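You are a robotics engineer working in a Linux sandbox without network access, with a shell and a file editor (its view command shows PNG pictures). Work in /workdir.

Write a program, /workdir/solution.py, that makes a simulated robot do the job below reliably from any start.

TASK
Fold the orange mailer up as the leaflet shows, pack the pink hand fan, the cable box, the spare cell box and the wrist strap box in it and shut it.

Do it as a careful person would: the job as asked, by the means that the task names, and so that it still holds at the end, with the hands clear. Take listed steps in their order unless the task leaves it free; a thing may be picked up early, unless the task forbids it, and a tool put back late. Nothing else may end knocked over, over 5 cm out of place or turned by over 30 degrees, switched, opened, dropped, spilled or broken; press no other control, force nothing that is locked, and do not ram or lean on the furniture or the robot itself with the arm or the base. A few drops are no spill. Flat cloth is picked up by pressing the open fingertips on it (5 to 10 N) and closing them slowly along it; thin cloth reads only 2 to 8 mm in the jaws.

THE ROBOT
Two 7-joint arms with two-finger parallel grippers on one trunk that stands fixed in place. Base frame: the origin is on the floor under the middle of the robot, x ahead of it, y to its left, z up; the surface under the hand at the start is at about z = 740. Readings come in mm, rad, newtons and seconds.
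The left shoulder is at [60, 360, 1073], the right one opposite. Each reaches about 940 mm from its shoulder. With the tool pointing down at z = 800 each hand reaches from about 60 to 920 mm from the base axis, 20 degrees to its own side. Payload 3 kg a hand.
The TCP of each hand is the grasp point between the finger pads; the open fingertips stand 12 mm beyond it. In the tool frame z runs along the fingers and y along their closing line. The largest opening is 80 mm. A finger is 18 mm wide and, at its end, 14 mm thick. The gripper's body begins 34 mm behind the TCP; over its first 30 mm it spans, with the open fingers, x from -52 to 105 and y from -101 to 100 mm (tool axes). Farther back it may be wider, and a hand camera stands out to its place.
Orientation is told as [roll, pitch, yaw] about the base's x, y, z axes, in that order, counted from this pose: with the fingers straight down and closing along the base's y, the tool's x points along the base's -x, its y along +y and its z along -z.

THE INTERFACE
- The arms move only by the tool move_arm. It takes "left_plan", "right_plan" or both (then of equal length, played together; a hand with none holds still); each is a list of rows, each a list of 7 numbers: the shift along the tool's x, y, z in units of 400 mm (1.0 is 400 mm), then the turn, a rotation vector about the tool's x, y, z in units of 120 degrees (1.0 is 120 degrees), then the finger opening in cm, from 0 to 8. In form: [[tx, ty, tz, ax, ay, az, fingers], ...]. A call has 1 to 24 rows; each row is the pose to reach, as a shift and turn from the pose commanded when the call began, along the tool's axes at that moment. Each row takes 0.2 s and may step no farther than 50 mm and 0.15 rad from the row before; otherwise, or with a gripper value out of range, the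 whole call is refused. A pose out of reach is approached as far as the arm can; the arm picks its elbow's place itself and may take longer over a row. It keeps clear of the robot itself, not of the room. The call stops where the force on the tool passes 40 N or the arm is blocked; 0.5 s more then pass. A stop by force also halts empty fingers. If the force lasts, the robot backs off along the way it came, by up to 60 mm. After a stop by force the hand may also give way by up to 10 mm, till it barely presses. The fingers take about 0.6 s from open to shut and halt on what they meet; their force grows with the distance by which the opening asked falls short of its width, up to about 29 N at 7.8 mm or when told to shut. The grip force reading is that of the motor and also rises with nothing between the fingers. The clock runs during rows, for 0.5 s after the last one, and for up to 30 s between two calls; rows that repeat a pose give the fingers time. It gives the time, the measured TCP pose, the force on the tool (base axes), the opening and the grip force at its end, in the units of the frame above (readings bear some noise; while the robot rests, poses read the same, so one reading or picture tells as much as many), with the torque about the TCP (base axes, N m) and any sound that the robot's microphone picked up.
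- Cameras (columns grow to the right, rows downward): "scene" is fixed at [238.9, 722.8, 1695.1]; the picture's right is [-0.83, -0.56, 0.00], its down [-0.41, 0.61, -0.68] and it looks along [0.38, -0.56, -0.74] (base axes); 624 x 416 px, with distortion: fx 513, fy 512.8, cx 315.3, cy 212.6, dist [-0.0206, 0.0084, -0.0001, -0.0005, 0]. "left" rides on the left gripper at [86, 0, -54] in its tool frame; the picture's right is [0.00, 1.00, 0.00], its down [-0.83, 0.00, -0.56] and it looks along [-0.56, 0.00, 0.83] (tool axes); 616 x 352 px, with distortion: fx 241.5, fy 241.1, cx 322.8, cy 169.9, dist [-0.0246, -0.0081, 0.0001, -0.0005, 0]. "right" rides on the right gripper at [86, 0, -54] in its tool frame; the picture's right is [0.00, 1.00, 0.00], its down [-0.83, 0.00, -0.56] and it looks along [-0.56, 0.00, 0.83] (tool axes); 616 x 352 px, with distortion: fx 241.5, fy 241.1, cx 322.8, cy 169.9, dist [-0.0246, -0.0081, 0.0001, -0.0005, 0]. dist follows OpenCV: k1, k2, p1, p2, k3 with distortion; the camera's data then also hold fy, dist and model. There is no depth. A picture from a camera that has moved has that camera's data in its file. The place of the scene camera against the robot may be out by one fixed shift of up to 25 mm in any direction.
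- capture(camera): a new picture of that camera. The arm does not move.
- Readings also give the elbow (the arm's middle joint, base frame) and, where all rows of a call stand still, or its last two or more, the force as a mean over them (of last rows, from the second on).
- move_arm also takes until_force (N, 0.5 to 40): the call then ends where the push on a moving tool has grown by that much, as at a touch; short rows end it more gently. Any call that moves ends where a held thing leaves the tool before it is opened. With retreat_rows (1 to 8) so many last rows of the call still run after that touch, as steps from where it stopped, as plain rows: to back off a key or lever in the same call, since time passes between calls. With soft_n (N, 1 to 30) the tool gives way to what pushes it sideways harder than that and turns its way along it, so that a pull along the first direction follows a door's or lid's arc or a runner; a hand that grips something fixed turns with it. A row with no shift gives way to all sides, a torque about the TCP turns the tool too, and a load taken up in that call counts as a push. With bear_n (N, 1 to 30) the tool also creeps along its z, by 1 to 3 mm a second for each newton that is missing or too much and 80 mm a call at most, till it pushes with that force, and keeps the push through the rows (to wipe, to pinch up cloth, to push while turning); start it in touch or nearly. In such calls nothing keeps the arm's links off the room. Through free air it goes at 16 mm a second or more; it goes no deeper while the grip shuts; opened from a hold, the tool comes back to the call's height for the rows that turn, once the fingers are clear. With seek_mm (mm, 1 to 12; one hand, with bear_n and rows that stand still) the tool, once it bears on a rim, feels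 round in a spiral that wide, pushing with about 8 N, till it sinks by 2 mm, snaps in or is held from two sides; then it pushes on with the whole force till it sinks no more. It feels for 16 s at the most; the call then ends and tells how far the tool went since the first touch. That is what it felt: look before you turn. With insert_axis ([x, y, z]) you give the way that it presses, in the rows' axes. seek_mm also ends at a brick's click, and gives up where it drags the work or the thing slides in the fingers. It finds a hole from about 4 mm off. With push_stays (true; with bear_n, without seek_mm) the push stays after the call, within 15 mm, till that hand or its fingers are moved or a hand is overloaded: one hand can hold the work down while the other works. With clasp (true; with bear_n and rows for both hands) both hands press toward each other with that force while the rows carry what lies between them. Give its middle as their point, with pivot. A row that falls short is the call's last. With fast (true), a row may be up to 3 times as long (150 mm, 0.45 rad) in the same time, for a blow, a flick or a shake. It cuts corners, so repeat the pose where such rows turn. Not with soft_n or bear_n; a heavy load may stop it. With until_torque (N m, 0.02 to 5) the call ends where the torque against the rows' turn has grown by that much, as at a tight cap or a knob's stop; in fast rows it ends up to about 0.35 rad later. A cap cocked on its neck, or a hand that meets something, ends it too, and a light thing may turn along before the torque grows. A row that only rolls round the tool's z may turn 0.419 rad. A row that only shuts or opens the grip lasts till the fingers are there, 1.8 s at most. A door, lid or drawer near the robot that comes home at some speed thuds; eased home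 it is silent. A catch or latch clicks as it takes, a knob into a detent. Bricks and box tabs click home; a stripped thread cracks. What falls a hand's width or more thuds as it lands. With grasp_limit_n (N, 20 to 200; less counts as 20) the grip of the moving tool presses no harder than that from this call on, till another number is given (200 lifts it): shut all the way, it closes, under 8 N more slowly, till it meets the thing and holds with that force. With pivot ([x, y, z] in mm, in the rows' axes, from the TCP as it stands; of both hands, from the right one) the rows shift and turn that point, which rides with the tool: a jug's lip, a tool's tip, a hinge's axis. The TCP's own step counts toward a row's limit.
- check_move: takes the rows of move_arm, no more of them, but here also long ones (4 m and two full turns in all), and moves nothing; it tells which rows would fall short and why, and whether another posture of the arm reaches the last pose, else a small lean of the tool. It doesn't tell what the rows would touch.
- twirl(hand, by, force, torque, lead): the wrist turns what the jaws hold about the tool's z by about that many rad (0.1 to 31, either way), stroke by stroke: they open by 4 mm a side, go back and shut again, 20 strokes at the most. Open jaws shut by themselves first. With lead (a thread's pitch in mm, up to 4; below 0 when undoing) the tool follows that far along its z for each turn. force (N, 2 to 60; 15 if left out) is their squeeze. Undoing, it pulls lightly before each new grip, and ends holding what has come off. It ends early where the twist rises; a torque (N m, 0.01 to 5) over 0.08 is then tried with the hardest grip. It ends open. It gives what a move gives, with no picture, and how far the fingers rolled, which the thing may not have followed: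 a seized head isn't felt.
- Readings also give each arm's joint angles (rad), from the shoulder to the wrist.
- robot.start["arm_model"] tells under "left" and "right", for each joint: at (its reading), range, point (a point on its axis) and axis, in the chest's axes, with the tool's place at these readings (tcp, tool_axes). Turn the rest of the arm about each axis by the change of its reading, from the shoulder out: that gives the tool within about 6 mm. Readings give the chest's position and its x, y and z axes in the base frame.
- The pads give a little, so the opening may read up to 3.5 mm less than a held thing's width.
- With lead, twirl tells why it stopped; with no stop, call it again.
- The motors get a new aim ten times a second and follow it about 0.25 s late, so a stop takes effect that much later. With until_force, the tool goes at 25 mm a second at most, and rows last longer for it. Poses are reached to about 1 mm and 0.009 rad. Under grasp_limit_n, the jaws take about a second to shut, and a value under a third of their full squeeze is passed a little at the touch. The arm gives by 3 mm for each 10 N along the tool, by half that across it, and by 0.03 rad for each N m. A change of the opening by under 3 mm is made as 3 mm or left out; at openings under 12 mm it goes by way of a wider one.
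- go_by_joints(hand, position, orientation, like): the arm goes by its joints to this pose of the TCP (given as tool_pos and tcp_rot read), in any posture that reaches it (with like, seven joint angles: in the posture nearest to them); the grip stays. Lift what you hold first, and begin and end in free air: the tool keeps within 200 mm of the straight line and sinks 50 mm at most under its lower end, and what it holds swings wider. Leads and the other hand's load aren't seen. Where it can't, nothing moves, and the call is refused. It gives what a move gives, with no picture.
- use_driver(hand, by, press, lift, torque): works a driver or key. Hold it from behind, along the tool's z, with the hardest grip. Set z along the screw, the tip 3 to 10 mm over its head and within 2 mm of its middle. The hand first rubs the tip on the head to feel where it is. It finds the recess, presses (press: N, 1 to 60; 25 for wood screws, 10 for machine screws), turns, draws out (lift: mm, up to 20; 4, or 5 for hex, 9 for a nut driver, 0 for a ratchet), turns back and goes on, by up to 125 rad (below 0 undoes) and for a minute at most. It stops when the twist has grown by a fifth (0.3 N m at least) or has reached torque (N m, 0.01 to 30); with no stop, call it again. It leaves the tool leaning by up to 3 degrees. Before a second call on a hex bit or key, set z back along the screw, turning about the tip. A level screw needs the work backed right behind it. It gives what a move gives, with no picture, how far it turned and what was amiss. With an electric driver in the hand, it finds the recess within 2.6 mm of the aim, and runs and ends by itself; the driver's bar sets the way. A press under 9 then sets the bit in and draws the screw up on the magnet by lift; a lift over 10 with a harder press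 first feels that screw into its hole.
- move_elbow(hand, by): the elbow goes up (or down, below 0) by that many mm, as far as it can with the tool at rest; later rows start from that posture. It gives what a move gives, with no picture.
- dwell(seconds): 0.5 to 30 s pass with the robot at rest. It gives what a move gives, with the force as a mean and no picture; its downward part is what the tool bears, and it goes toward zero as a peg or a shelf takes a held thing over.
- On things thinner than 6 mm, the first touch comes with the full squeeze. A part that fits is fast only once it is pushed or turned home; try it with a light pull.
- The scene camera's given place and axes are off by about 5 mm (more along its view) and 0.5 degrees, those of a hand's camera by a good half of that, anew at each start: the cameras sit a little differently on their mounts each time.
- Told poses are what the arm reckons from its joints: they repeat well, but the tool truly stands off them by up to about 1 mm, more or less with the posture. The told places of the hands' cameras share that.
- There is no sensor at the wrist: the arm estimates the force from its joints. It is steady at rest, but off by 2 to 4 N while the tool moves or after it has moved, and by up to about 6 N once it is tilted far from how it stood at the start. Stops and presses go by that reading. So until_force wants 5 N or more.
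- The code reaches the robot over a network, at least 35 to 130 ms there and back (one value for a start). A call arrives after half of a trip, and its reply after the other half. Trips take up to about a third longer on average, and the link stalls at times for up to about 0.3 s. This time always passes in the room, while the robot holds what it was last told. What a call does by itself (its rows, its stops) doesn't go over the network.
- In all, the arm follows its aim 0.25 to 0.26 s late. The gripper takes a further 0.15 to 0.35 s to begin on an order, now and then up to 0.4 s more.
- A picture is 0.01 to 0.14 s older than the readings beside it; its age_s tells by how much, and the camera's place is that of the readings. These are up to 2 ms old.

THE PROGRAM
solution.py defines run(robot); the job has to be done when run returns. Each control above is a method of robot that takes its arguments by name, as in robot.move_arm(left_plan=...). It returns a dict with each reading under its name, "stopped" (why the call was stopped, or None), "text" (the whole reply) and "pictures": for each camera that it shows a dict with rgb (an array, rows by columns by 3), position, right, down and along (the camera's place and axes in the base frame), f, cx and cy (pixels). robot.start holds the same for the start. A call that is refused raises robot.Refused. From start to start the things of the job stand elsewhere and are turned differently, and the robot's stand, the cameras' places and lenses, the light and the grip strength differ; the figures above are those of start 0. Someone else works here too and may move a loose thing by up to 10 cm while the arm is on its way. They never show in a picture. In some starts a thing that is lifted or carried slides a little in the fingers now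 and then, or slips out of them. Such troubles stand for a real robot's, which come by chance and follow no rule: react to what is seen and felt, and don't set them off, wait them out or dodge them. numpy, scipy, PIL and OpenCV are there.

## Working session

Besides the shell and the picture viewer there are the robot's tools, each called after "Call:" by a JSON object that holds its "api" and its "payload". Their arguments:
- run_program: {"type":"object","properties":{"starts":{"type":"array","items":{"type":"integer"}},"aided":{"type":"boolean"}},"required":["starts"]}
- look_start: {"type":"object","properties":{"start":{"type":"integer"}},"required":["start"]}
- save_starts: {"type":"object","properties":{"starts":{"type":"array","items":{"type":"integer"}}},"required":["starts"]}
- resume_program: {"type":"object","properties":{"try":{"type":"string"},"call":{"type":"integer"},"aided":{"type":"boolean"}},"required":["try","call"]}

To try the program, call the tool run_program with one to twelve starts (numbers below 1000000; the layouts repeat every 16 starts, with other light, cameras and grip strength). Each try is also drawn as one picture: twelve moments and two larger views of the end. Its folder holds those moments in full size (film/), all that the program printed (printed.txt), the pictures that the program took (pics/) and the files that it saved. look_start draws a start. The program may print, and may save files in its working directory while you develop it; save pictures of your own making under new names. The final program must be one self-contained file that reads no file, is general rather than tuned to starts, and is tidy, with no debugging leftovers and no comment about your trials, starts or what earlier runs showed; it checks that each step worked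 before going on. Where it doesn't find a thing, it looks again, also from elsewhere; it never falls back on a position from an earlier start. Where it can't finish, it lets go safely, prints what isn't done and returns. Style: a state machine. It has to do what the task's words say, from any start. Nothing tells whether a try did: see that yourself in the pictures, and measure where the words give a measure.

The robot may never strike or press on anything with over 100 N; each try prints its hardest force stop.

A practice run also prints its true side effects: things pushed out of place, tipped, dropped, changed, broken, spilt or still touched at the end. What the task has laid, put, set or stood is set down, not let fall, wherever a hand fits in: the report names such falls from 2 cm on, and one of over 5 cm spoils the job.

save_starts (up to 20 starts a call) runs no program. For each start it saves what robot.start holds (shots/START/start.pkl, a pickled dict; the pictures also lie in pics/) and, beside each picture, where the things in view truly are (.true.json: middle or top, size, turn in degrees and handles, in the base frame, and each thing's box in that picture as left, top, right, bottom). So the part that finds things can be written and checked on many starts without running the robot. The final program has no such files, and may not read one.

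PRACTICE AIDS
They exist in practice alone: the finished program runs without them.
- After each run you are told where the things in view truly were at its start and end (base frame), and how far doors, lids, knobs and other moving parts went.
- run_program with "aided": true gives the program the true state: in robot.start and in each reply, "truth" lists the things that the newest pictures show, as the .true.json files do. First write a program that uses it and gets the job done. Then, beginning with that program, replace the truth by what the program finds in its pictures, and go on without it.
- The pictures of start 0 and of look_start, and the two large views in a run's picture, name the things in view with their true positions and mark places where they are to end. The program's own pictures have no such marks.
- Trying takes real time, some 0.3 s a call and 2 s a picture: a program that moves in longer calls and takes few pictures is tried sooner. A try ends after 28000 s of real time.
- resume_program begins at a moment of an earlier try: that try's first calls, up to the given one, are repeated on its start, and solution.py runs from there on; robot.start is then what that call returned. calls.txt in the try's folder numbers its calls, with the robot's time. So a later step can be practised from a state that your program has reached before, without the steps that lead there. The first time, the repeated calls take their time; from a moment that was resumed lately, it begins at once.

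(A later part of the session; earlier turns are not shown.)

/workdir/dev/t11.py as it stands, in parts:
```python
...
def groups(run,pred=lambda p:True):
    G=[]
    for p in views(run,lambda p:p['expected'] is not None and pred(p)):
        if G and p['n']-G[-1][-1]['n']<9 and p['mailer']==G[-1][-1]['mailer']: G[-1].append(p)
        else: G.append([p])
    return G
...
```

```bash
cd /workdir; cmp solution.py dev/old/solution_087.py && echo same; for r in 8008 16012; do echo == $r; python - <<EOF
L=[l.split() for l in open('/workdir/runs/088_start$r/calls.txt')]
o=''
for l in L:
    c={'move_arm':'.','capture':'c','dwell':'D','go_by_joints':'j','move_elbow':'e'}[l[3]]
    o+=c+(f'[{l[0]}]' if c=='D' else '')
print(o)
EOF
done; ls runs/088_start8008/pics | tr '\n' ' ' | tail -c 1500
```

```text
same
== 8008
.cc.cc.cc.jj.cc.c...........D[29]...j.cc.c........cc.c...........D[62]....cc.c.......j.cc...c.c..........cc.c.......D[109].......D[117]...cc.j.cc.c.e.......D[139]...D[143]......e..cc.j.cc.c.e.......D[171]...D[175]......e..cc.j.cc.c.e..........D[206].c............................e..cc.j.cc.c.e..........D[261].c...............................e..cc.j.cc...c.c.........cc.j.cc...c.c........D[341]....c..cc..cc......c..cc.j.cc...c.c..............j.cc.j.cc...c..cc.cc.cc.cc..cc...c.c.........cc..cc...c.c............c..cc.j.cc...c.c............c..cc..cc.c.....D[504]...cc..cc.c.....D[521]...cc..cc..c........D[542]............D[555]....cc.j.cc
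== 16012
.cc.cc.cc.jj.cc.c..........D[28]...j.cc.c........cc.c..........D[60]....cc...c.c..........cc...c.c.........j.cc.c.......j.cc.c.......D[126].......D[134]...cc.j.cc.c.e.......D[156]...D[160]......e..cc.j.cc.c.e..........j.cc..cc.c.e.......D[210]...D[214]......e..cc.j.cc.c.e..........D[245].c..........................e..cc.jj.cc.c.e..........jj.cc..cc.c.e............D[324].c..............................................e..cc.j.cc...c.c........D[397]....c..cc..cc......c..cc.j.cc...c.c............c..cc.j.cc...c.c..........j.cc..cc...c.c.c..cc.cc.cc.cc..cc...c.c............c..cc..cc...c.c...........cc..cc...c.c.c..cc.cc.cc.cc..cc...c.c..........j.cc..cc...c.c.c..cc.cc.cc.cc..cc...c.c............c..cc..cc.c.....D[662]...cc..cc.c.....D[679]...cc..cc..c........D[700]............D[713]....cc.j.cc
.png 417_left.json 417_left.png 421_right.json 421_right.png 423_right.json 423_right.png 441_right.json 441_right.png 442_left.json 442_left.png 446_right.json 446_right.png 447_left.json 447_left.png 451_right.json 451_right.png 454_right.json 454_right.png 455_left.json 455_left.png 457_right.json 457_right.png 458_left.json 458_left.png 460_right.json 460_right.png 461_left.json 461_left.png 464_right.json 464_right.png 465_left.json 465_left.png 468_right.json 468_right.png 469_left.json 469_left.png 473_right.json 473_right.png 475_right.json 475_right.png 485_right.json 485_right.png 486_left.json 486_left.png 489_right.json 489_right.png 490_left.json 490_left.png 494_right.json 494_right.png 496_right.json 496_right.png 510_right.json 510_right.png 513_right.json 513_right.png 514_left.json 514_left.png 518_right.json 518_right.png 519_left.json 519_left.png 523_right.json 523_right.png 525_right.json 525_right.png 539_right.json 539_right.png 542_right.json 542_right.png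 543_left.json 543_left.png 546_right.json 546_right.png 547_left.json 547_left.png 549_left.json 549_left.png 560_right.json 560_right.png 561_left.json 561_left.png 564_right.json 564_right.png 565_left.json 565_left.png 567_right.json 567_right.png 578_right.json 578_right.png 579_left.json 579_left.png 582_right.json 582_right.png 583_left.json 583_left.png 586_right.json 586_right.png 615_right.json 615_right.png 616_left.json 616_left.png 620_right.json 620_right.png 621_left.json 621_left.png 
```

View /workdir/v/m.png

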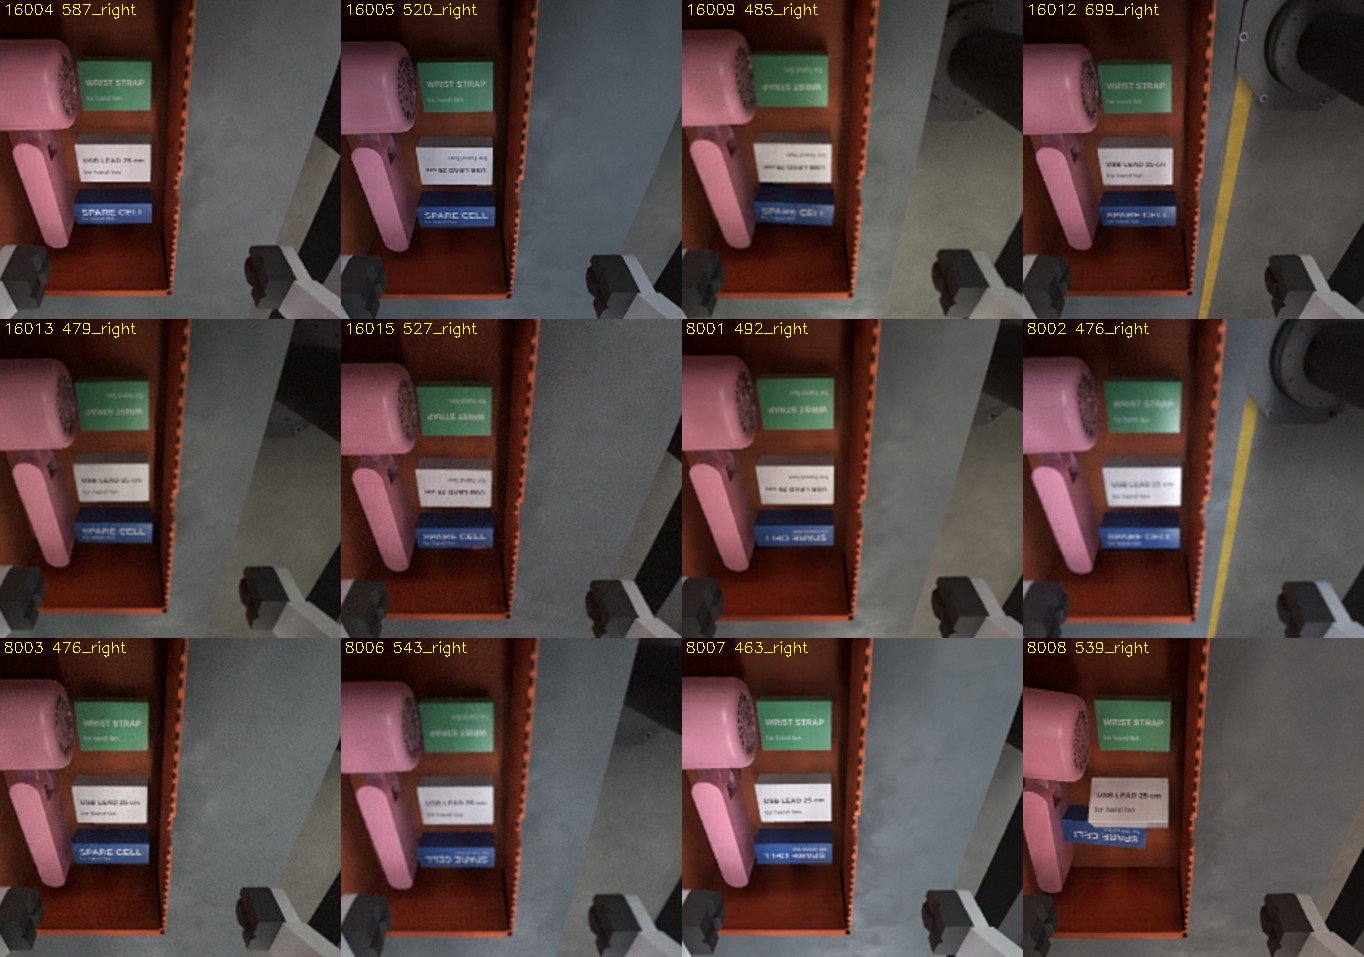

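View /workdir/v/e.png

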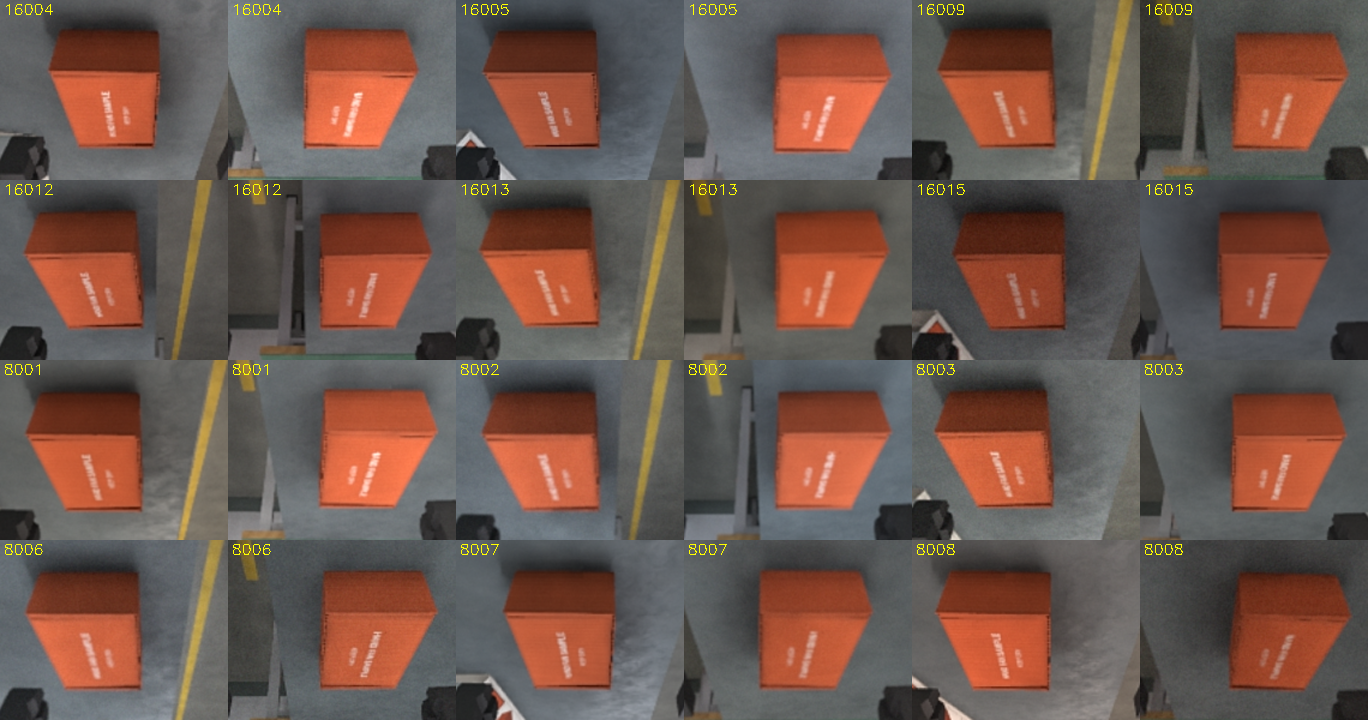

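```bash
cd /workdir
python - <<'EOF'
import glob,re
n=0
for f in sorted(glob.glob('/workdir/runs/07[679]*/log.txt')):
    L=open(f).read().split('\n'); o=f.split('/')[-2][4:]+':'
    for i,l in enumerate(L):
        if re.search(r'g14 ',l) and re.search(r'g[23] ',L[i+1]) and 'g14' in L[i-1]:
            def zf(l):
                m=re.search(r'([lr])\[[^,]*,[^,]*,([^\]]*)\]F\[[^,]*,[^,]*,([^\]]*)\]',l); return m.groups()
            a,b=zf(L[i+1]),zf(L[i+2]); o+=f' {a[0]}{float(a[1])-float(b[1]):.1f}/{b[2]}'+('!' if 'stopped' in L[i+2] or 'FAIL' in L[i+3] else '')
    print(o)
EOF
```

```text
start80: l0.5/29 r0.3/27 l0.2/29 r0.2/29
start81: l0.1/27 r0.2/28 l0.1/26 r0.2/27
start83: l0.1/27 r0.2/30 l0.1/25 r0.3/28
start85: l0.1/26 r0.1/28 l0.1/26 r0.2/29
start86: l-0.3/29 r0.2/28 l0.1/28 r0.4/29
start87: l0.1/33 r0.2/33 l0.1/31 r0.4/34
start91: l0.1/28 r0.2/27 l0.2/28 r0.2/28
start92: l0.2/28 r-0.1/29 l0.2/27 r0.2/28
start93: l0.2/27 r0.1/29 l0.1/27 r0.3/24
start94:
start100: l0.1/28 r1.0/32 l0.5/29 r0.3/31
start104: l0.1/27 r0.1/29 l0.2/27 r0.2/28
start105: l0.1/30 r0.1/32 l-0.1/27 r0.5/32
start106: l0.2/28 r0.1/28 l0.2/26 r0.4/28
start107: l0.0/27 r0.2/27 l0.2/26 r0.4/27
start108: l0.0/28 r0.0/28 l0.1/27 r0.2/27
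start109: l0.1/27 r0.2/31 l0.0/27 r0.3/30
start94: l0.1/28 r-0.1/32 l0.2/26 r0.2/31
start95: l0.2/25 r0.3/33 l0.1/27 r0.3/38
start98: l0.1/28 r0.0/28 l0.1/29 r0.2/26
start110: l0.3/29 r0.6/30 l0.2/28 r1.0/29
start111: l0.2/26 r0.2/34 l0.2/27 r0.3/36
start112: l0.2/29 l0.1/28 l0.1/31 l0.0/30 r0.2/27
start113: l0.1/28 r0.1/26 l0.2/29 l0.1/29 r0.2/26
start114: l0.1/30 r0.1/26 l0.1/28 l0.1/28 l0.2/29 r0.1/26
start115: l0.1/28 r0.1/29 l0.0/28 r0.2/28
start116: l0.1/28 r1.1/32 l0.1/28 l0.3/29 r1.6/32
start117: l0.6/24 r0.2/30 l0.1/26 r0.3/26
start118: l-0.1/30 r0.0/27 r0.3/28
start119: l0.3/29 r0.1/31 l0.2/31 r0.3/30
```

```bash
cd /workdir && cmp solution.py dev/old/solution_087.py && echo same && wc -l solution.py dev/*.py | tail -40
```

```text
same
   178 dev/job.py
    18 dev/kin.py
    20 dev/latch.py
    11 dev/lay.py
   127 dev/model.py
    12 dev/mont.py
   294 dev/motion.py
   126 dev/pack.py
   188 dev/plan.py
   111 dev/scene.py
    33 dev/shape.py
    45 dev/shots.py
   280 dev/sight.py
    14 dev/st.py
    13 dev/t1.py
    19 dev/t10.py
    31 dev/t11.py
    16 dev/t12.py
    25 dev/t13.py
    10 dev/t14.py
    19 dev/t15.py
    29 dev/t16.py
    16 dev/t17.py
    52 dev/t18.py
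     4 dev/t19.py
    16 dev/t2.py
    20 dev/t20.py
    22 dev/t21.py
    17 dev/t22.py
    23 dev/t23.py
    18 dev/t3.py
     7 dev/t4.py
    24 dev/t5.py
     6 dev/t6.py
    10 dev/t7.py
    12 dev/t8.py
    11 dev/t9.py
    26 dev/util.py
    64 dev/wrap.py
  4412 total
```

```bash
cd /workdir && cat dev/pack.py
```

```text
from plan import *
# ---------------------------------------------------------------- packing
# The gripper is as wide as the box, so it leans to bring its fingertips down to the floor.

SLOTS = {"spare cell box": (-66, -21, 21.5), "cable box": (-13, -24, 11), "wrist strap box": (47, -29, -16)}


def take(scene, name, packing):
    """Grip one of the goods, looking at it on the way down. Returns the hand, the grip and its pose."""
    arms, lift, looks = scene.arms, 90, 0
    while True:
        hand, grip, pose = Planner(scene).grip(name)
        if not grip or packing and not grip.packs:
            raise StepFailed(f"the hand can't get at the {name}")
        if not lift:
            break
        if looks == 0:
            arms.go(hand, pose.at_height(200))
        if lift > 50:
            arms.go(hand, arms.aim[hand].at_height(pose.p[2] - TABLE_Z + lift))
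        arms.go(hand, [pose.moved(lift * UP)] * 3, step=25)
        looks += 1
        if looks > 7:
            raise StepFailed(f"the {name} does not keep its place")
        lift = 90 if scene.follow(hand, name) > 8 else 36 if lift > 50 else 0
    arms.go(hand, pose.moved(32 * UP))
    arms.go(hand, pose, until_force=8)
    arms.jaws(hand, grip.squeeze)
    if not arms.holds(hand) or abs(arms.gap(hand) - grip.width) > 4:
        raise StepFailed(f"the {name} is not in the jaws")
    arms.trails[hand] = [arms.aim[hand]]
    return hand, grip, arms.aim[hand]


def let_go(arms, hand, grip):
    arms.trails.clear()
    arms.jaws(hand, grip.width + 6)
    arms.go(hand, arms.aim[hand].moved(-24 * arms.aim[hand].R[:, 2]), step=6)
    arms.go(hand, arms.aim[hand].at_height(135), step=20)


def park(scene, name, claims):
    """Set one of the goods down where it is out of the way."""
    arms = scene.arms
    hand, grip, pose = take(scene, name, packing=False)
    place, there = Planner(scene).parking(name, hand, pose, claims)
    del scene.goods[name]
    arms.go(hand, [pose.moved(40 * UP), there.moved(40 * UP), there.moved(12 * UP)], step=18)
    arms.go(hand, there.moved(UP), step=3)
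    let_go(arms, hand, grip)
    scene.goods[name] = place


def carry_to(arms, hand, frame, pose):
    """Take the load round the upright lid and in over a side wall."""
    lifted = arms.aim[hand].at_height(pose.p[2] - TABLE_Z)
    way = [upright(frame, (330 * MIRROR[hand], y, pose.p[2] - TABLE_Z - 7), frame.axes.T @ pose.R[:, 0], pose.gap)
           for y in (frame.local(lifted.p)[1], -50)]
    arms.go(hand, [lifted, *way, pose], step=25)


def pack_fan(scene, name):
    arms = scene.arms
    hand, grip, _ = take(scene, name, packing=True)
    frame = scene.mailer.frame(-MIRROR[hand])
    del scene.goods[name]

    def over_box(y, z, gap=0):
        Q = turn(OUT, 12) @ turn(REAR, 8)
        return frame.pose((-15, y, z), Q @ -UP, Q @ -OUT, gap)

    carry_to(arms, hand, frame.on(1), over_box(-42, 135))
    arms.go(hand, [over_box(-23, 125), over_box(-22, 90)], step=10)
    arms.go(hand, over_box(-22, 48), step=4)
    arms.trails.clear()
    arms.jaws(hand, 26)
    arms.wait(0.5)
    arms.go(hand, over_box(-22, 70, 26), step=5)
    arms.go(hand, [over_box(-30, 100, 26), over_box(-60, 130, 26)])
    return hand


def push_fan_back(scene, fan):
    """Slide the fan against the back wall, which leaves the front of the box to the cartons."""
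    arms = scene.arms
    frame = scene.mailer.frame(1 if cosd(fan["yaw"] - scene.mailer["yaw"]) > 0 else -1)
    way = [upright(frame, p, gap=50) for p in ((290, -50, 150), (-15, -52, 120))]
    arms.go(frame.worker, way)
    arms.go(frame.worker, upright(frame, (-15, -52, 36), gap=50), step=9)
    arms.go(frame.worker, upright(frame, (-15, 12, 36), gap=50), step=6)
    arms.go(frame.worker, [upright(frame, p, gap=50) for p in ((-15, 0, 36), (-15, -10, 130))], step=20)
    return frame.worker


def pack_carton(scene, name):
    arms, frame = scene.arms, scene.mailer.frame()
    hand, grip, _ = take(scene, name, packing=True)
    x, y, roll = SLOTS[name]
    del scene.goods[name]

    def over_slot(z):
        return frame.pose((x, y, z), leaning(-OUT, roll), -REAR, grip.squeeze)

    floor = CARD + 1.5 + grip.tips[2] * cosd(roll) + grip.width / 2 * abs(sind(roll))
    carry_to(arms, hand, frame, over_slot(floor + 95))
    arms.go(hand, over_slot(floor + 25), step=12)
    arms.go(hand, over_slot(floor), step=4)
    let_go(arms, hand, grip)
    return hand


def look_inside(scene, hand):
    """Take stock of the open box, from further places as long as something is missed."""
    frame = scene.mailer.frame(MIRROR[hand])
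    scene.arms.go(hand, Pose(frame.point((0, -50, 150)), scene.arms.aim[hand].R, 80))
    scene.packed = {}
    for x in (15, -20, -55):
        views = scene.views_from({hand: upright(frame, (x, -50, 140), OUT)})
        for name in scene.missing():
            found = find_good(views, GOODS[name].but({"z": CARD}), lambda p: (np.abs(frame.local(p)[:2]) < (105, 68)).all(),
                              whole=False, least=0.33)
            if found:
                scene.packed[name] = found
        if not scene.missing():
            break
    scene.arms.go(hand, upright(frame, (270, -50, 200), OUT))
```

```bash
cd /workdir && cat dev/motion.py
```

```text
import re
from contextlib import suppress

import numpy as np
from scipy.spatial.transform import Rotation

HANDS = ("left", "right")
SIDES = (1, -1)
MIRROR = {"left": -1, "right": 1}
ROWS = 22                                    # per call, which keeps its turn under half a circle
TABLE_Z = 740.0
TIP = 12.0                                   # fingertips beyond the TCP
SHOULDER = {"left": np.array([60.0, 360.0]), "right": np.array([60.0, -360.0])}
TOOL_DOWN = np.diag([-1.0, 1.0, -1.0])
UP = np.array([0.0, 0.0, 1.0])


class StepFailed(Exception):
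    """A step did not have its effect; the state machine decides what follows."""


class OutOfReach(StepFailed):
    """An arm could not follow its rows in the posture that it has."""


def sind(a):
    return np.sin(np.radians(a))


def cosd(a):
    return np.cos(np.radians(a))


def vec(*v):
    return np.array(v, float)


def unit(v):
    return np.asarray(v, float) / np.linalg.norm(v)


def turn(axis, degrees):
    return Rotation.from_rotvec(unit(axis) * np.radians(degrees)).as_matrix()


def wrap(degrees, period=360.0):
    return (degrees + period / 2) % period - period / 2


def sweep(a, b, step):
    """Values from a (left out) to b, no farther apart than step."""
    return np.linspace(a, b, max(1, int(np.ceil(abs(b - a) / step))) + 1)[1:]


class Pose:
    """A TCP pose in the base frame, with the opening of the jaws in mm."""

    def __init__(self, p, R, gap):
        self.p, self.R, self.gap = np.array(p, float), R, float(gap)

    def moved(self, shift):
        return Pose(self.p + shift, self.R, self.gap)

    def opened(self, gap):
        return Pose(self.p, self.R, gap)

    def turned(self, axis, degrees):
        return Pose(self.p, self.R @ turn(axis, degrees), self.gap)

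    def at_height(self, z):
        return self.moved(UP * (TABLE_Z + z - self.p[2]))


def toward_shoulder(hand, pose):
    return np.r_[unit(SHOULDER[hand] - pose.p[:2]), 0]


def spare_reach(hand, pose):
    """How much farther, in mm, the arm could stretch at this pose."""
    wrist = pose.p - 210 * pose.R[:, 2] - np.r_[SHOULDER[hand], 1073.0]
    along = wrist @ pose.R[:, 2]
    return 715 - np.hypot(np.sqrt(wrist @ wrist - along ** 2) - 88, along)


def twist(hand, pose):
    """How far the camera has turned outward from facing the robot, within the wrist's range."""
    return 75 + wrap(MIRROR[hand] * np.degrees(np.arctan2(-pose.R[1, 0], -pose.R[0, 0])) - 75)


def turn_between(hand, a, b):
    """The rotation vector from one pose to another, the long way round where the wrist needs it."""
    short, change = Rotation.from_matrix(a.R.T @ b.R).as_rotvec(), twist(hand, b) - twist(hand, a)
    if abs(change) > 150 and change * MIRROR[hand] * (a.R @ short)[2] < 0:
        return short - 2 * np.pi * unit(short)
    return short


def comfortable(hand, pose, spare):
    """Whether a pose with the fingers roughly down leaves the arm stretch, room and wrist twist."""
    wrist = (pose.p - 210 * pose.R[:, 2])[:2] - SHOULDER[hand]
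    bearing = MIRROR[hand] * np.degrees(np.arctan2(wrist[1], wrist[0]))
    yaw, radius = twist(hand, pose), np.linalg.norm(wrist)
    bent_back = np.degrees(np.arccos(min(1, -pose.R[2, 2]))) * (pose.R[:2, 2] @ wrist > 0)
    return (spare_reach(hand, pose) > spare and radius > 303 + spare / 2 and wrist[0] > 170 + spare
            and bent_back < radius / 10 - 3 and -80 < yaw < 252 and -105 < yaw - bearing < 195)


class Frame:
    """A frame on the table top. With side -1 it is mirrored, so that one
    description of a fold serves both halves of the mailer and both hands."""

    def __init__(self, x, y, yaw, side=1):
        self.x, self.y, self.yaw, self.side = x, y, yaw, side
        self.origin = vec(x, y, TABLE_Z)
        self.axes = turn(UP, yaw) @ np.diag([side, 1.0, 1.0])
        self.worker, self.helper = HANDS[::-side]

    def on(self, side):
        return Frame(self.x, self.y, self.yaw, side)

    def point(self, p):
        return self.origin + np.asarray(p, float) @ self.axes.T

    def direction(self, d):
        return self.axes @ np.asarray(d, float)

    def local(self, p):
        return (np.asarray(p, float) - self.origin) @ self.axes

    def pose(self, p, fingers, camera, gap, across=0.0, along=TIP):
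        """The pose whose tool point (0, across, along) lies at p."""
        z = unit(self.direction(fingers))
        x = self.direction(camera)
        x = unit(x - z * (x @ z))
        R = np.column_stack([x, np.cross(z, x), z])
        return Pose(self.point(p) - R @ vec(0, self.side * across, along), R, gap)


class Arms:
    """Absolute moves of both arms on top of the robot's relative rows."""

    def __init__(self, robot):
        self.robot, self.reading = robot, robot.start
        self.aim = {hand: self.pose(hand) for hand in HANDS}
        self.clicks = 0
        self.trails = {}                     # the way that each loaded hand has come

    def pose(self, hand):
        R = Rotation.from_euler("xyz", self.reading[hand + "_tcp_rot"]).as_matrix() @ TOOL_DOWN
        return Pose(self.reading[hand + "_tool_pos"], R, np.clip(self.gap(hand), 0, 80))

    def gap(self, hand):
        return self.reading[hand + "_grip_width"]

    def force(self, hand):
        return np.array(self.reading[hand + "_contact_force"])

    def holds(self, hand):
        return self.reading[hand + "_grasp_force"] > 3.5 and self.gap(hand) > self.aim[hand].gap + 1

    def go(self, hand, path, **options):
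        return self.together({hand: path}, **options)

    def together(self, paths, step=40.0, swing=0.14, **options):
        """Lead hands through their waypoints in step; step and swing bound one row."""
        paths = {h: p if isinstance(p, list) else [p] for h, p in paths.items()}
        rows = {h: [self.aim[h]] for h in paths}
        for i in range(max(map(len, paths.values()))):
            legs = {h: (rows[h][-1], p[min(i, len(p) - 1)]) for h, p in paths.items()}
            turns = {h: turn_between(h, a, b) for h, (a, b) in legs.items()}
            count = max(max(np.linalg.norm(b.p - a.p) / step, np.linalg.norm(turns[h]) / swing)
                        for h, (a, b) in legs.items())
            for t in sweep(0, 1, 1 / max(count, 1)):
                for h, (a, b) in legs.items():
                    R = a.R @ Rotation.from_rotvec(turns[h] * t).as_matrix()
                    rows[h].append(Pose(a.p + (b.p - a.p) * t, R, b.gap))
        for first in range(1, max(map(len, rows.values())), ROWS):
            aims = dict(self.aim)
            stop = self._play({h: r[first:first + ROWS] for h, r in rows.items()}, options)
            row = re.search(r"row (\d+)", stop or "")
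            done = first + (int(row.group(1)) if row else 1 if stop else ROWS)
            for hand, trail in self.trails.items():
                trail += rows.get(hand, [])[first:done - bool(stop)]
            if stop and "held thing" in stop and not self.trails:
                rest = {h: rows[h][min(done, len(rows[h]) - 1):] if h in rows else [aims[h]] for h in HANDS}
                self.together({h: way[0] for h, way in rest.items()}, min(step, 2), swing, **options)
                return self.together(rest, step, swing, **options)
            if stop:
                raise (OutOfReach if "out of reach" in stop else StepFailed)(stop)

    def _play(self, rows, options):
        plans = {}
        for hand, poses in rows.items():
            a = self.aim[hand]
            plans[hand + "_plan"] = [
                np.r_[a.R.T @ (b.p - a.p) / 400,
                      Rotation.from_matrix(a.R.T @ b.R).as_rotvec() / np.radians(120),
                      b.gap / 10].tolist() for b in poses]
        self._take(self.robot.move_arm(**plans, **options))
        self.aim.update({hand: poses[-1] for hand, poses in rows.items()})
        if self.reading["stopped"]:
            self._settle(HANDS)
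            return self.reading["stopped"]
        short = re.findall(r"(left|right) hand out of reach\D*(\d+)", self.reading["text"])
        if any(np.linalg.norm(self.pose(hand).p - self.aim[hand].p) > 9 or int(row) < len(rows[hand]) for hand, row in short):
            self.aim.update({hand: poses[int(short[0][1]) - 1] for hand, poses in rows.items()})
            self._settle([hand for hand, _ in short])
            return f"row {short[0][1]} was out of reach"

    def _take(self, reading):
        self.reading = reading
        self.clicks += sum(line.count("click") for line in re.findall(r"heard:.*", reading["text"]))

    def _settle(self, hands):
        for hand in hands:
            self.aim[hand] = self.pose(hand).opened(self.aim[hand].gap)

    def unwind(self, hand, pose):
        """If the arm has wound itself round, come to this pose in the plain posture,
        in which the elbow stands a little outward when the hand reaches down."""
        if 0 < self.reading[hand + "_joint angles"][2] < 0.6 and np.linalg.norm(self.aim[hand].p - pose.p) < 1:
            return
        rot = Rotation.from_matrix(pose.R @ TOOL_DOWN).as_euler("xyz")
        bearing = MIRROR[hand] * np.arctan2(*(pose.p[:2] - SHOULDER[hand])[::-1])
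        like = [bearing - 0.3, 0.0, 0.3, 2.4, 0.4, 0.9, bearing - np.radians(twist(hand, pose))]
        self._take(self.robot.go_by_joints(hand=hand, position=pose.p.tolist(), orientation=rot.tolist(), like=like))
        self.aim[hand] = pose.opened(self.aim[hand].gap)

    def swing_elbow(self, hand, by):
        """Lower an elbow that stands outward, which takes the forearm away from the other one, or raise it."""
        if np.prod(self.reading[hand + "_joint angles"][1:3]) > 0:
            self._take(self.robot.move_elbow(hand=hand, by=by))

    def jaws(self, hand, gap):
        self.go(hand, self.aim[hand].opened(gap))

    def release(self, hand, gap=30):
        """Open, and twist a little so that no card clings to a pad."""
        free = self.aim[hand].opened(gap)
        self.go(hand, free)
        self.go(hand, [free.turned(UP, 10), free.turned(UP, 10), free])

    def wait(self, seconds):
        while seconds >= 0.5:
            self._take(self.robot.dwell(seconds=min(seconds, 30)))
            seconds -= 30

    def press(self, hand, touch, depth):
        """Ease down on a level surface met at the pose touch, and aim depth mm into it."""
        self.go(hand, touch.moved(6 * UP), step=14)
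        self.bear_down(hand, touch, depth)
        if self.force(hand)[2] > 26:
            self.go(hand, self.aim[hand].moved(UP * (self.force(hand)[2] - 23) / 3))

    def still_presses(self, hand):
        """A jolt can make a hand give way without a word, so a lost press is first renewed."""
        if self.force(hand)[2] < 8:
            aim = self.aim[hand]
            self._settle([hand])
            self.go(hand, aim, step=2)
        return self.force(hand)[2] >= 8

    def bear_down(self, hand, touch, depth):
        """The arm gives way outward as it presses, so its aim is also drawn toward the shoulder."""
        self.go(hand, [touch, touch.moved((0.37 * toward_shoulder(hand, touch) - UP) * depth)], step=2)

    def rise(self, height):
        self.together({hand: aim.at_height(max(height, aim.p[2] - TABLE_Z)) for hand, aim in self.aim.items()}, step=25)

    def draw_out(self, hand):
        """Open and pull back along the fingers; tells whether that went. A hand whose way is barred edges aside."""
        self.jaws(hand, max(self.pose(hand).gap, min(self.gap(hand) + 16, 50)))
        fingers = self.aim[hand].R[:, 2]
        with suppress(OutOfReach):
            self.go(hand, self.aim[hand].moved(10 * UP - fingers * (140 if fingers[2] > -0.5 else 45)), step=10)
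            return True
        with suppress(OutOfReach):
            self.go(hand, self.aim[hand].moved(3 * UP + 20 * toward_shoulder(hand, self.aim[hand])), step=10)
        return False

    def back_off(self):
        """Put back what is carried, let go and draw the hands out of the work, the one that presses last."""
        trails, self.trails = self.trails, {}
        for hand, trail in trails.items():
            if self.holds(hand):
                self.go(hand, trail[::-1], step=12)
        at_work = sorted(HANDS, key=lambda hand: self.force(hand)[2])
        for _ in range(3):
            at_work = [hand for hand in at_work if not self.draw_out(hand)]
        self.rise(300)

    def true_aims(self):
        """In free air each hand stands where it is told to, whatever stops have done to its aim."""
        self._settle([hand for hand in HANDS if np.linalg.norm(self.pose(hand).p - self.aim[hand].p) > 2.5])
```

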